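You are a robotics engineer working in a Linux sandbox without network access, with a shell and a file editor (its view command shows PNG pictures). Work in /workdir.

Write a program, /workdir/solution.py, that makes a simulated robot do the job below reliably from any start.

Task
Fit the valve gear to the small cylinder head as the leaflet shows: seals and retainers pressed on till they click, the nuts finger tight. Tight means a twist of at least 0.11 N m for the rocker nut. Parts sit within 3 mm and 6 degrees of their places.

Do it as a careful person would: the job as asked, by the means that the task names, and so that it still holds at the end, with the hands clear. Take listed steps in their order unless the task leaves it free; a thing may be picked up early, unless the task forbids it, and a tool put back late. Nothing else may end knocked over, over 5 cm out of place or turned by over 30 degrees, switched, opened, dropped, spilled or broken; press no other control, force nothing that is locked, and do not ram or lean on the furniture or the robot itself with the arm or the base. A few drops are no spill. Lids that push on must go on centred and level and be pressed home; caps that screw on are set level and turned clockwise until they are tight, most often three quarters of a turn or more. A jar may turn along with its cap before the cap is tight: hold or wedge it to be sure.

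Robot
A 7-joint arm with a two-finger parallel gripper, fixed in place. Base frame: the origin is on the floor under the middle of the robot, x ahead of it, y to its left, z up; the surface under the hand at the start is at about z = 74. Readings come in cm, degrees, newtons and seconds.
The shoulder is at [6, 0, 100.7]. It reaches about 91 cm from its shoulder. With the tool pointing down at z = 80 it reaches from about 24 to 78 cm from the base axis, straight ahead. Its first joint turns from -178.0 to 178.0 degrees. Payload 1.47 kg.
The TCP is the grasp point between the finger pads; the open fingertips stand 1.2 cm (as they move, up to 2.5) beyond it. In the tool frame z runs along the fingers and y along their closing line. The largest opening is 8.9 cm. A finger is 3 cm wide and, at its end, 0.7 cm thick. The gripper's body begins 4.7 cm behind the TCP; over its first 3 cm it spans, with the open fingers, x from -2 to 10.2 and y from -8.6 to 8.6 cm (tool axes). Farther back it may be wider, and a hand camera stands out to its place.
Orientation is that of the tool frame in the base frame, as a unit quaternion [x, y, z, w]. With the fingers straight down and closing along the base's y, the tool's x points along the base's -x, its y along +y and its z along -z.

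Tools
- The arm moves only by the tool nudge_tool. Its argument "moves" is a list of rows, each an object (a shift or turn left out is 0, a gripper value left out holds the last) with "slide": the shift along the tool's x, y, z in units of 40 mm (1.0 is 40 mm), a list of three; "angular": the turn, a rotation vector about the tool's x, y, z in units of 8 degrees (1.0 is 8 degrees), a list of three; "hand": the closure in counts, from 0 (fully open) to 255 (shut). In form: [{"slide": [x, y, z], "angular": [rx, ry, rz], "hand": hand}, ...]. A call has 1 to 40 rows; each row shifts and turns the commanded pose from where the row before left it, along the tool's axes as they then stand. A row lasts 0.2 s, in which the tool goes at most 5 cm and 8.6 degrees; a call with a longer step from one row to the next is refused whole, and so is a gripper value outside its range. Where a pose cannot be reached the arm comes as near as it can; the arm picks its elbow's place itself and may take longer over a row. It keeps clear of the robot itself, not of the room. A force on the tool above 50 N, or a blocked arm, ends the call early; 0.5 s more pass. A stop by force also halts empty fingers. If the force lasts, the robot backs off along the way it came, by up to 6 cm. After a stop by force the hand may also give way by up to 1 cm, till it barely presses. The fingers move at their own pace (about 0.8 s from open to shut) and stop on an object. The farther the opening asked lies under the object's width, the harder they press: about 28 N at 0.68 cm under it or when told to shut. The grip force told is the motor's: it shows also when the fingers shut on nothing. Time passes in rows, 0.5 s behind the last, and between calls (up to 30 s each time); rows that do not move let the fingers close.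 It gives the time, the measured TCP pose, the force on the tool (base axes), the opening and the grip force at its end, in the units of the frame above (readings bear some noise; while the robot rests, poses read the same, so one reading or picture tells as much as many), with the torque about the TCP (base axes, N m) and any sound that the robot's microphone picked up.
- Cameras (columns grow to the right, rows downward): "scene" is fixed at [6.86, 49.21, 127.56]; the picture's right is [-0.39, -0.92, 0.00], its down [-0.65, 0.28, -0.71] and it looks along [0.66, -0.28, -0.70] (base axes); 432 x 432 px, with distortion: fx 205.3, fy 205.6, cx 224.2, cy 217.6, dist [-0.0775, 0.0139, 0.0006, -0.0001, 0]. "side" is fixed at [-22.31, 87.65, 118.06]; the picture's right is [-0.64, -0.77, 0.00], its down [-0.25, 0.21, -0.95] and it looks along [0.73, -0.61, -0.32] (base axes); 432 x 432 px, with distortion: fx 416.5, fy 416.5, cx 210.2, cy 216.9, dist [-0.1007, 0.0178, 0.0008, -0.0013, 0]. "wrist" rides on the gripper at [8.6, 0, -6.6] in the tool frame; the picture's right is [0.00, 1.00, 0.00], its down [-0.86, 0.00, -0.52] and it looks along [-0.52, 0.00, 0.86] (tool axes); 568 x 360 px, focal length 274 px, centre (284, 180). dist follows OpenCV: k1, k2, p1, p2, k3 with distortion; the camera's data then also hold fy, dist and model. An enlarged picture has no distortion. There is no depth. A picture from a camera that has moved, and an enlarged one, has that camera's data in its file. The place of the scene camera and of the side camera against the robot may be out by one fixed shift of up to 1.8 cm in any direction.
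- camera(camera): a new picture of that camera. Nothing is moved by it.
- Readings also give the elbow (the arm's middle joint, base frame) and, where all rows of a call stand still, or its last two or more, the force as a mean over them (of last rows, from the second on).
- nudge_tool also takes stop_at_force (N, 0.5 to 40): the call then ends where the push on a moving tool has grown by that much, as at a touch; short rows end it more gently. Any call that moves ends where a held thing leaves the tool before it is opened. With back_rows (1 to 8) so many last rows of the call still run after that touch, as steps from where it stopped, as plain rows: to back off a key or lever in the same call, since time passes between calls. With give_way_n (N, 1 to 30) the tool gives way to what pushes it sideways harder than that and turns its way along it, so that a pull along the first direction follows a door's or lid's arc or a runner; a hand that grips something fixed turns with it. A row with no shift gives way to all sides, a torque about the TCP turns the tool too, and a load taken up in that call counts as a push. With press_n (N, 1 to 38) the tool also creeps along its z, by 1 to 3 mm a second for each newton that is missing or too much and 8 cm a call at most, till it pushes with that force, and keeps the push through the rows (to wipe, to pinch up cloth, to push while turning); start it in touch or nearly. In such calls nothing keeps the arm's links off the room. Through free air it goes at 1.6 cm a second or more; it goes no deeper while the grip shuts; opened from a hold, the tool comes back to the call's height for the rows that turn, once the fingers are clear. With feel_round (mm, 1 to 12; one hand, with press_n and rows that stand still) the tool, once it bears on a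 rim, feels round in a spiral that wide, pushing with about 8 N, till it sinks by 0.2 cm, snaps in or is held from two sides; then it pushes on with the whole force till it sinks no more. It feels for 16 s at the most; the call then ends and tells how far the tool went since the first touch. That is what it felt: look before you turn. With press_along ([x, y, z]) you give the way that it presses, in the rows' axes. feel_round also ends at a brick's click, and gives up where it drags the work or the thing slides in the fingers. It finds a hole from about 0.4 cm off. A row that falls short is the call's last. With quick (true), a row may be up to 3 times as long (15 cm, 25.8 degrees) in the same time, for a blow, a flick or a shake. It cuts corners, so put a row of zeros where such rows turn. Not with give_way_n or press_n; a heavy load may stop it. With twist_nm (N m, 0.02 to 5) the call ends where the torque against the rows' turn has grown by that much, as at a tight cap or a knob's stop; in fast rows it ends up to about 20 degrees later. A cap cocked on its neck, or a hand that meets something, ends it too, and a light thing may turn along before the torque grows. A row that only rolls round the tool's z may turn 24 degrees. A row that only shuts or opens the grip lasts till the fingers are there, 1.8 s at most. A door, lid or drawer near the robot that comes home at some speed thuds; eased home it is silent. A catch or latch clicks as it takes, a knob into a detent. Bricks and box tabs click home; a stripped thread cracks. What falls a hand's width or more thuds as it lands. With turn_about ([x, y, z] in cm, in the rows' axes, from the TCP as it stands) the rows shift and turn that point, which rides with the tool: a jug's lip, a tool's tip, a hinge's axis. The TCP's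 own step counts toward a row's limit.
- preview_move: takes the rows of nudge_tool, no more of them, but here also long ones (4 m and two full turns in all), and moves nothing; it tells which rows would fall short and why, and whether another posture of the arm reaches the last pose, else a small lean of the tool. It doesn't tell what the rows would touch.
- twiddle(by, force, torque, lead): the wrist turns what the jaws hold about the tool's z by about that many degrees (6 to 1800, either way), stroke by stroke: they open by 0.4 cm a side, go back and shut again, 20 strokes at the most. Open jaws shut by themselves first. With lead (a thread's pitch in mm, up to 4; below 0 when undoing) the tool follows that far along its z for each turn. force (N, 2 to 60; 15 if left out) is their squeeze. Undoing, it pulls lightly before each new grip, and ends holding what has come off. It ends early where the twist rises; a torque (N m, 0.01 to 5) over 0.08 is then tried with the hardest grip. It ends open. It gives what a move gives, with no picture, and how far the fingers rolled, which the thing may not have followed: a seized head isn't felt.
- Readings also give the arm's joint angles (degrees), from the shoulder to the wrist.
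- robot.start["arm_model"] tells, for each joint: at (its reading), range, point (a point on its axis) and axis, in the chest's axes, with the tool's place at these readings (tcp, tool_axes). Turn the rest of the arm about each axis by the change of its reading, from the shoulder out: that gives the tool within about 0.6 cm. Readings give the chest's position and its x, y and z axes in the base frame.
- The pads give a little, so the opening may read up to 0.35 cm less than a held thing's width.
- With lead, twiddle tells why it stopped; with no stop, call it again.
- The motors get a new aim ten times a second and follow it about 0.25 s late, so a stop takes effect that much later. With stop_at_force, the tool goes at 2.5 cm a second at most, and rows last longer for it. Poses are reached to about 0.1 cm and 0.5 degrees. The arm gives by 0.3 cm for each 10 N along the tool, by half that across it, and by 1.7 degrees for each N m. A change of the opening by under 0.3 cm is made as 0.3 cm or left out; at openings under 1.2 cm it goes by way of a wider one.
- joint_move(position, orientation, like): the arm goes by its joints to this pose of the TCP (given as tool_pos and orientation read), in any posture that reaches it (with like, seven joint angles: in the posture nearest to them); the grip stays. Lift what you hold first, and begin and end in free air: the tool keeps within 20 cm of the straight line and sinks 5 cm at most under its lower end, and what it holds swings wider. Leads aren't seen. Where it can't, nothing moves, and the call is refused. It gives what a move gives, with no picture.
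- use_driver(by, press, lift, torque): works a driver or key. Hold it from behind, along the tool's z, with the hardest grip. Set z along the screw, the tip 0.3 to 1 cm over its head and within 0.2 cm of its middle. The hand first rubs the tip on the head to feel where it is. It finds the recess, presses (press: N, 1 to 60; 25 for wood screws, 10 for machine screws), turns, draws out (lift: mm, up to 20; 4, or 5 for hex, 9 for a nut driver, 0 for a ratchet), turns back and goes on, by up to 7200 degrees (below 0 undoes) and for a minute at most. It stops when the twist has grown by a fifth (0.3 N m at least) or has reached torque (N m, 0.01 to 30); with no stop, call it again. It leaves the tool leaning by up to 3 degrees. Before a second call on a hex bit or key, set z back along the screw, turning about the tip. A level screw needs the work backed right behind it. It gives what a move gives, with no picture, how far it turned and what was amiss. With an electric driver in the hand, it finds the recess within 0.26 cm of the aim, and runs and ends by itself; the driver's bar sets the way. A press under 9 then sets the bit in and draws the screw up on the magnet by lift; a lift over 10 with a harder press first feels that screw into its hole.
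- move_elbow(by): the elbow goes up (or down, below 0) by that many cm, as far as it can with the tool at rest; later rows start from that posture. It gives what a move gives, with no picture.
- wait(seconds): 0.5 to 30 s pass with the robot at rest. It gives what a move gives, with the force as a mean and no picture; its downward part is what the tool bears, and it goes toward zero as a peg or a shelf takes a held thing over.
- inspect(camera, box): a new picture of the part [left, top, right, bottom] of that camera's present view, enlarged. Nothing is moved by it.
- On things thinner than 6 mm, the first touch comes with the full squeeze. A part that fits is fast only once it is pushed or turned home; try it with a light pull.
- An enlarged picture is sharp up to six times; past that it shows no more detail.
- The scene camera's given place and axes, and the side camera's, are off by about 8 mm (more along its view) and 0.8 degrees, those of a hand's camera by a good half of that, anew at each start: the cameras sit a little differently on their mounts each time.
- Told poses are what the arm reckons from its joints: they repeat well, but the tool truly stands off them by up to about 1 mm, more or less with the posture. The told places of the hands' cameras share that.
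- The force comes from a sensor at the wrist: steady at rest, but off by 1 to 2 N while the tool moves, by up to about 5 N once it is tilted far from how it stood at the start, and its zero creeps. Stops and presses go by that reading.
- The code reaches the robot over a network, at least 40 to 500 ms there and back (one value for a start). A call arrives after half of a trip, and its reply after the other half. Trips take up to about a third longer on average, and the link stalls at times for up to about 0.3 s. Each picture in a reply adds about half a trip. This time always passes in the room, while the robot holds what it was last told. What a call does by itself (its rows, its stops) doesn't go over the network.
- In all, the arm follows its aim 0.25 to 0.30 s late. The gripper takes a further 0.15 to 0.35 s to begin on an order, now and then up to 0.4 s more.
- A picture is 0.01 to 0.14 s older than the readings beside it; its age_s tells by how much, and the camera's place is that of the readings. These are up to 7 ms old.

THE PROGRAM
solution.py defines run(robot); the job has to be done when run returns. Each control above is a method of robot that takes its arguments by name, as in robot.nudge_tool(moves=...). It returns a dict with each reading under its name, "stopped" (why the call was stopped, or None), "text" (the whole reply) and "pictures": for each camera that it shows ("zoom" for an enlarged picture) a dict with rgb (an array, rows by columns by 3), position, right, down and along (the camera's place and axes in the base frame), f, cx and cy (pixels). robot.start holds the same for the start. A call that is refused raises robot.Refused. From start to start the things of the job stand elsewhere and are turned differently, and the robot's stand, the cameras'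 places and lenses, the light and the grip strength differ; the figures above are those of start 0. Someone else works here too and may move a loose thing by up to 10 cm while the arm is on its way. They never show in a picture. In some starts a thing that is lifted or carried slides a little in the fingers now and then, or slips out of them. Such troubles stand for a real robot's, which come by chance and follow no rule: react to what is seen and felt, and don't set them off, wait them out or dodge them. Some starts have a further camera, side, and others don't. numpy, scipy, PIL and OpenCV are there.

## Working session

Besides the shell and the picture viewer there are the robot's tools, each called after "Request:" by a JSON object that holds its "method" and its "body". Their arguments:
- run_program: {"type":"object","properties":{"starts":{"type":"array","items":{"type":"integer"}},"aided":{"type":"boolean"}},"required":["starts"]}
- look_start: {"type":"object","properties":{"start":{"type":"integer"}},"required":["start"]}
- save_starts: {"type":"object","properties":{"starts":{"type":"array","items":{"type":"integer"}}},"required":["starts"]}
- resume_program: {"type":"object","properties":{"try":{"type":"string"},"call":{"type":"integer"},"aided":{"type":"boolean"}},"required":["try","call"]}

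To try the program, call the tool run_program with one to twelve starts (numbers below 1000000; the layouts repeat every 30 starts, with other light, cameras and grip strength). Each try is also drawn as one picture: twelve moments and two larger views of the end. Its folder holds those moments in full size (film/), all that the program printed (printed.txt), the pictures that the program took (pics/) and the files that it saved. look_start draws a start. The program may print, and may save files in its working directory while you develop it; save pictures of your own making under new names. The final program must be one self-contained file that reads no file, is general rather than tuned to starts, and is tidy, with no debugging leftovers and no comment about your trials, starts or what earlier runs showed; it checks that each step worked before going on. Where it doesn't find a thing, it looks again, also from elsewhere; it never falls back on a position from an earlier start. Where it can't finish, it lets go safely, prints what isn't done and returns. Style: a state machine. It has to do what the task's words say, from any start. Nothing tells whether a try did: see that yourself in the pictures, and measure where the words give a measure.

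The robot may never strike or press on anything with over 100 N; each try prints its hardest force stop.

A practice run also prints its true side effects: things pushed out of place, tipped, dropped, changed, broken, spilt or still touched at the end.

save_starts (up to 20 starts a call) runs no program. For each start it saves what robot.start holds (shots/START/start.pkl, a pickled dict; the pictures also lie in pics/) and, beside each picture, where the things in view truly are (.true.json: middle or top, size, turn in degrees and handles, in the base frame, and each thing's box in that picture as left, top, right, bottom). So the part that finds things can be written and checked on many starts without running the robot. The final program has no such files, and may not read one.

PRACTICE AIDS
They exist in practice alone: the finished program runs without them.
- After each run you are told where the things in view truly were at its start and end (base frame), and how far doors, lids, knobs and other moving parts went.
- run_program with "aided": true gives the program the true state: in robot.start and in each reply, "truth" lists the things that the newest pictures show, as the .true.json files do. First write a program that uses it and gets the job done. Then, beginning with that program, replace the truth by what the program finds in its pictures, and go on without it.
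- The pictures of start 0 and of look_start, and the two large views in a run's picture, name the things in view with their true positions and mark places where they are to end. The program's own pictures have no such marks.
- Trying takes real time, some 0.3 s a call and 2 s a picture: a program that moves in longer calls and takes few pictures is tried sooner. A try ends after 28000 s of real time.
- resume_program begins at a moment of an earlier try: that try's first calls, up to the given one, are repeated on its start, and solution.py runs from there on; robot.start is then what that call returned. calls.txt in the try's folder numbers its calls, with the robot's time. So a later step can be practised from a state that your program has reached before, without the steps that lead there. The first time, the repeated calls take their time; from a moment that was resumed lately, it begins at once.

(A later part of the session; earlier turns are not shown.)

View /workdir/v/end035_0.png

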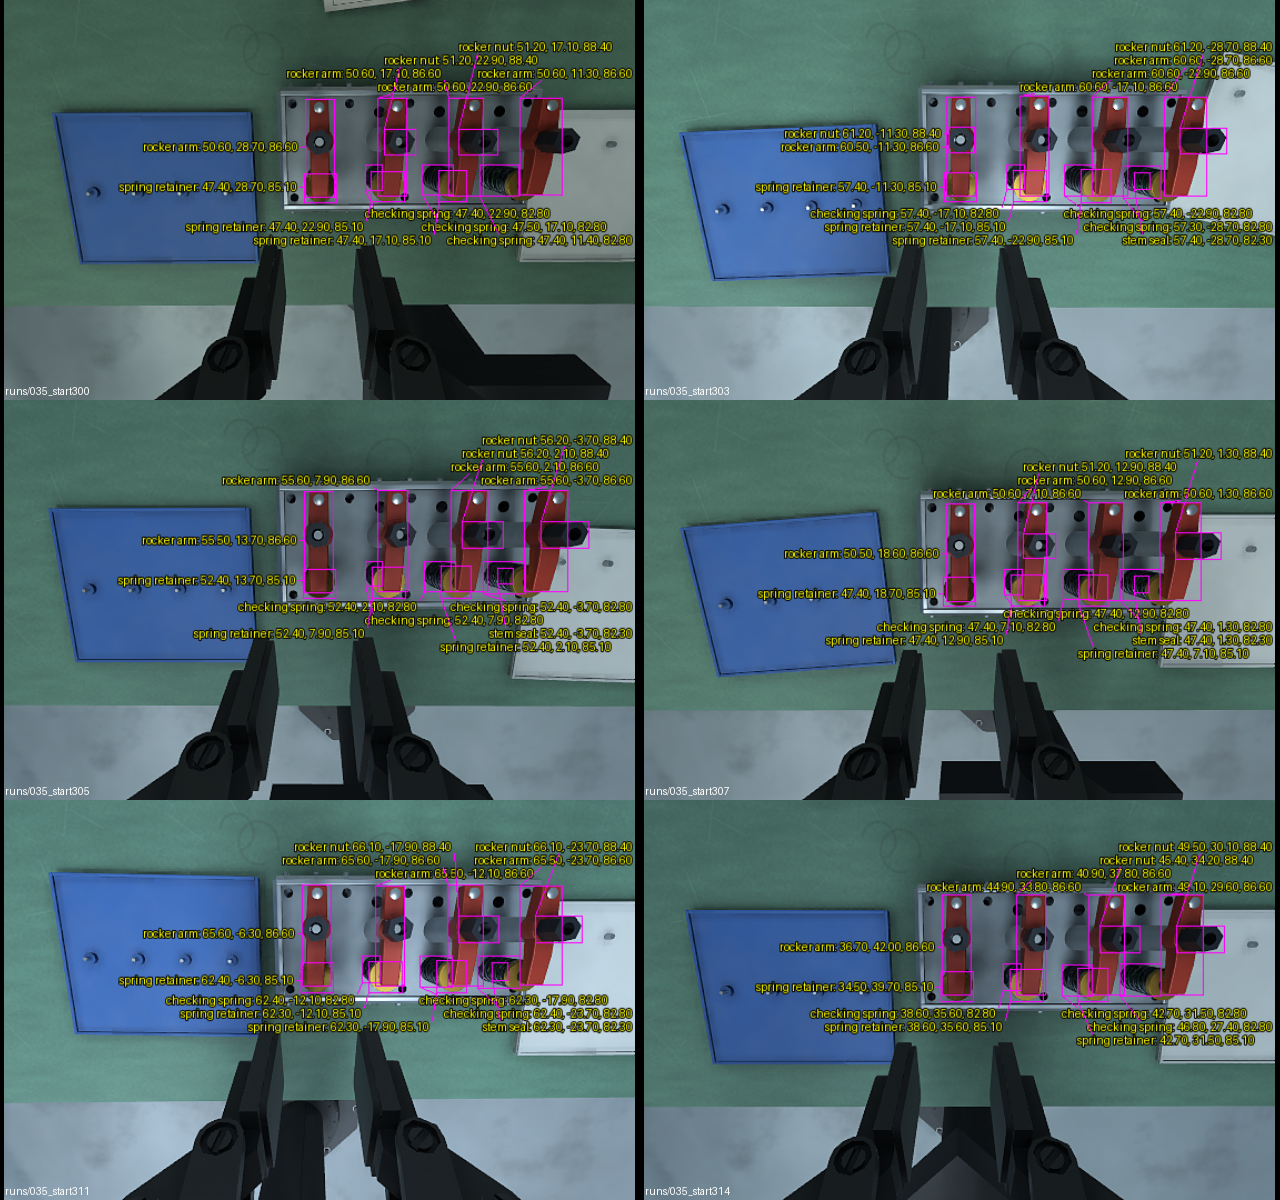

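View /workdir/v/end035_1.png

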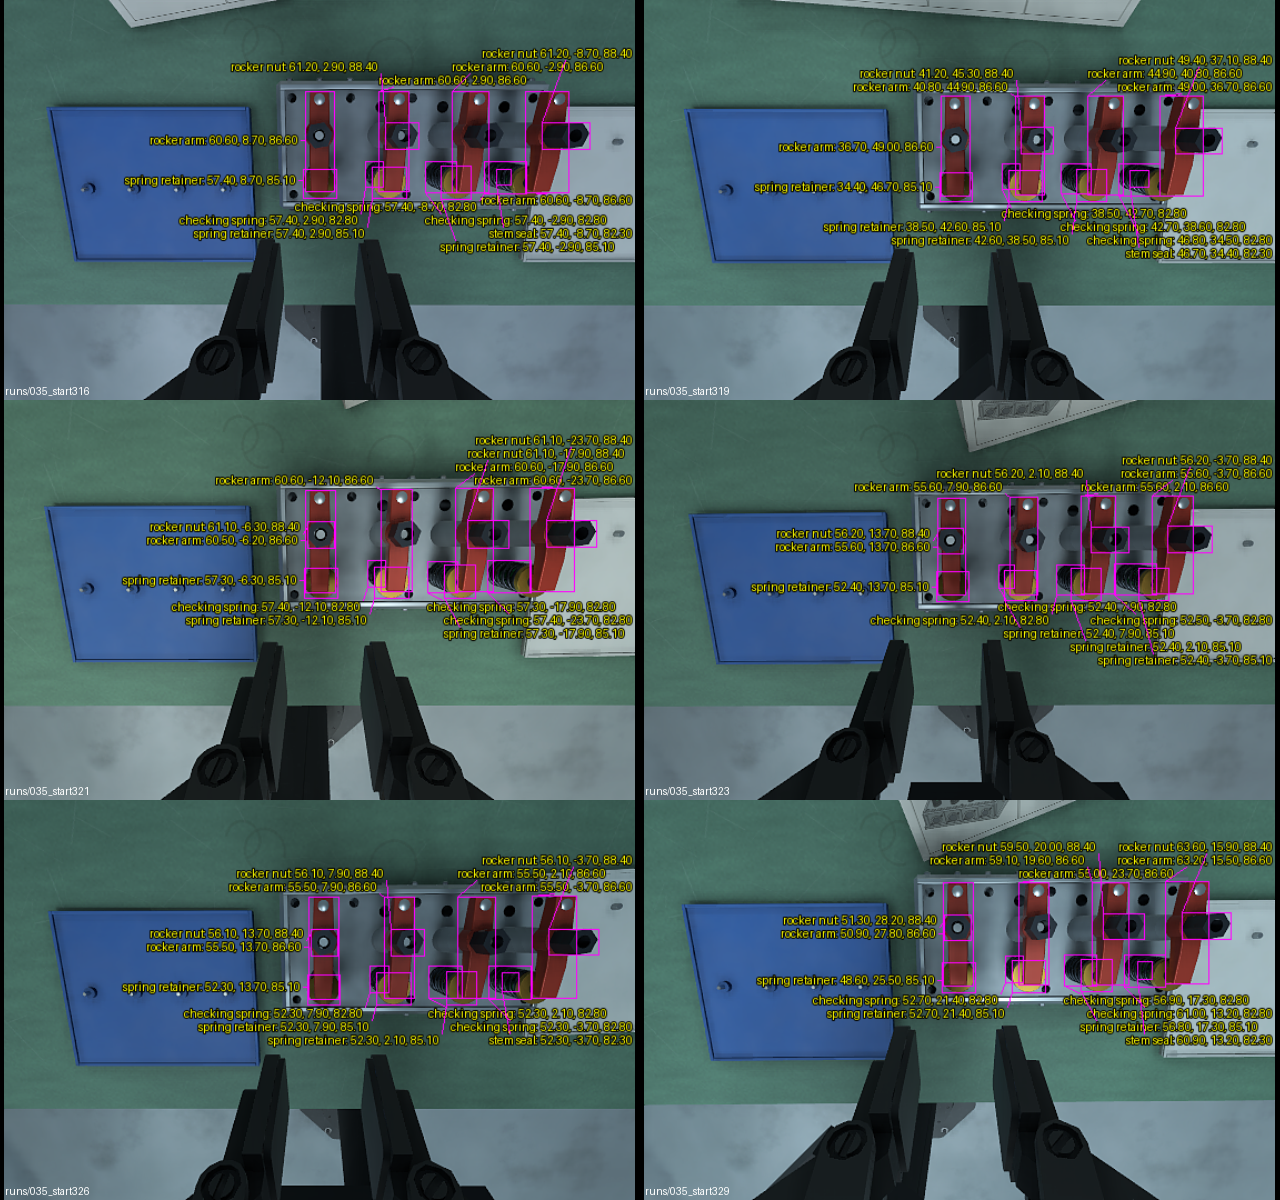

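```bash
cd /workdir; cmp solution.py runs/035_start329/solution.py && echo "identical to the tried file"; grep -n "^NUT_TORQUE\|^CLICK_FORCES\|^import\|^from\|print(" solution.py; grep -n "#" solution.py | grep -v -- "-----" | cut -c1-150; cat runs/035_start*/printed.txt | sort | uniq -c
```

```text
identical to the tried file
5:import functools
6:import itertools
7:from collections import Counter
8:from dataclasses import dataclass
10:import cv2
11:import numpy as np
12:from scipy import ndimage
13:from scipy.optimize import least_squares
14:from scipy.spatial.transform import Rotation
1326:CLICK_FORCES = (28, 35, 40)
1327:NUT_TORQUE, NUT_LEAD = 0.2, 1.25
1365:            print(f"Setback: {setback}.")
1781:        print("The valve gear is fitted.")
1809:        print(f"Stopped, as {reason}." + (f" Not done: {left}." if left else ""))
21:# Geometry
112:# The arm
254:# Pictures, the cylinder head and the hand camera's true mounting
260:# The head's frame lies in the middle of its deck, x from the valves towards the studs.
339:        # The camera's axes are told more finely than the tool's, but with a constant slant against them.
450:# The parts, and fitting their shapes to outlines in pictures
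759:# What stands on the bench
977:# Planning grasps and ways that keep clear of everything
1320:# The job
      2 Setback: the nut has slipped.
      1 Setback: the retainer has slipped.
      1 Setback: the retainer is not on its post.
      5 Setback: the rocker arm has slipped.
      1 Setback: the spring has slipped.
      1 Setback: the yellow seal has slipped.
     12 The valve gear is fitted.
```

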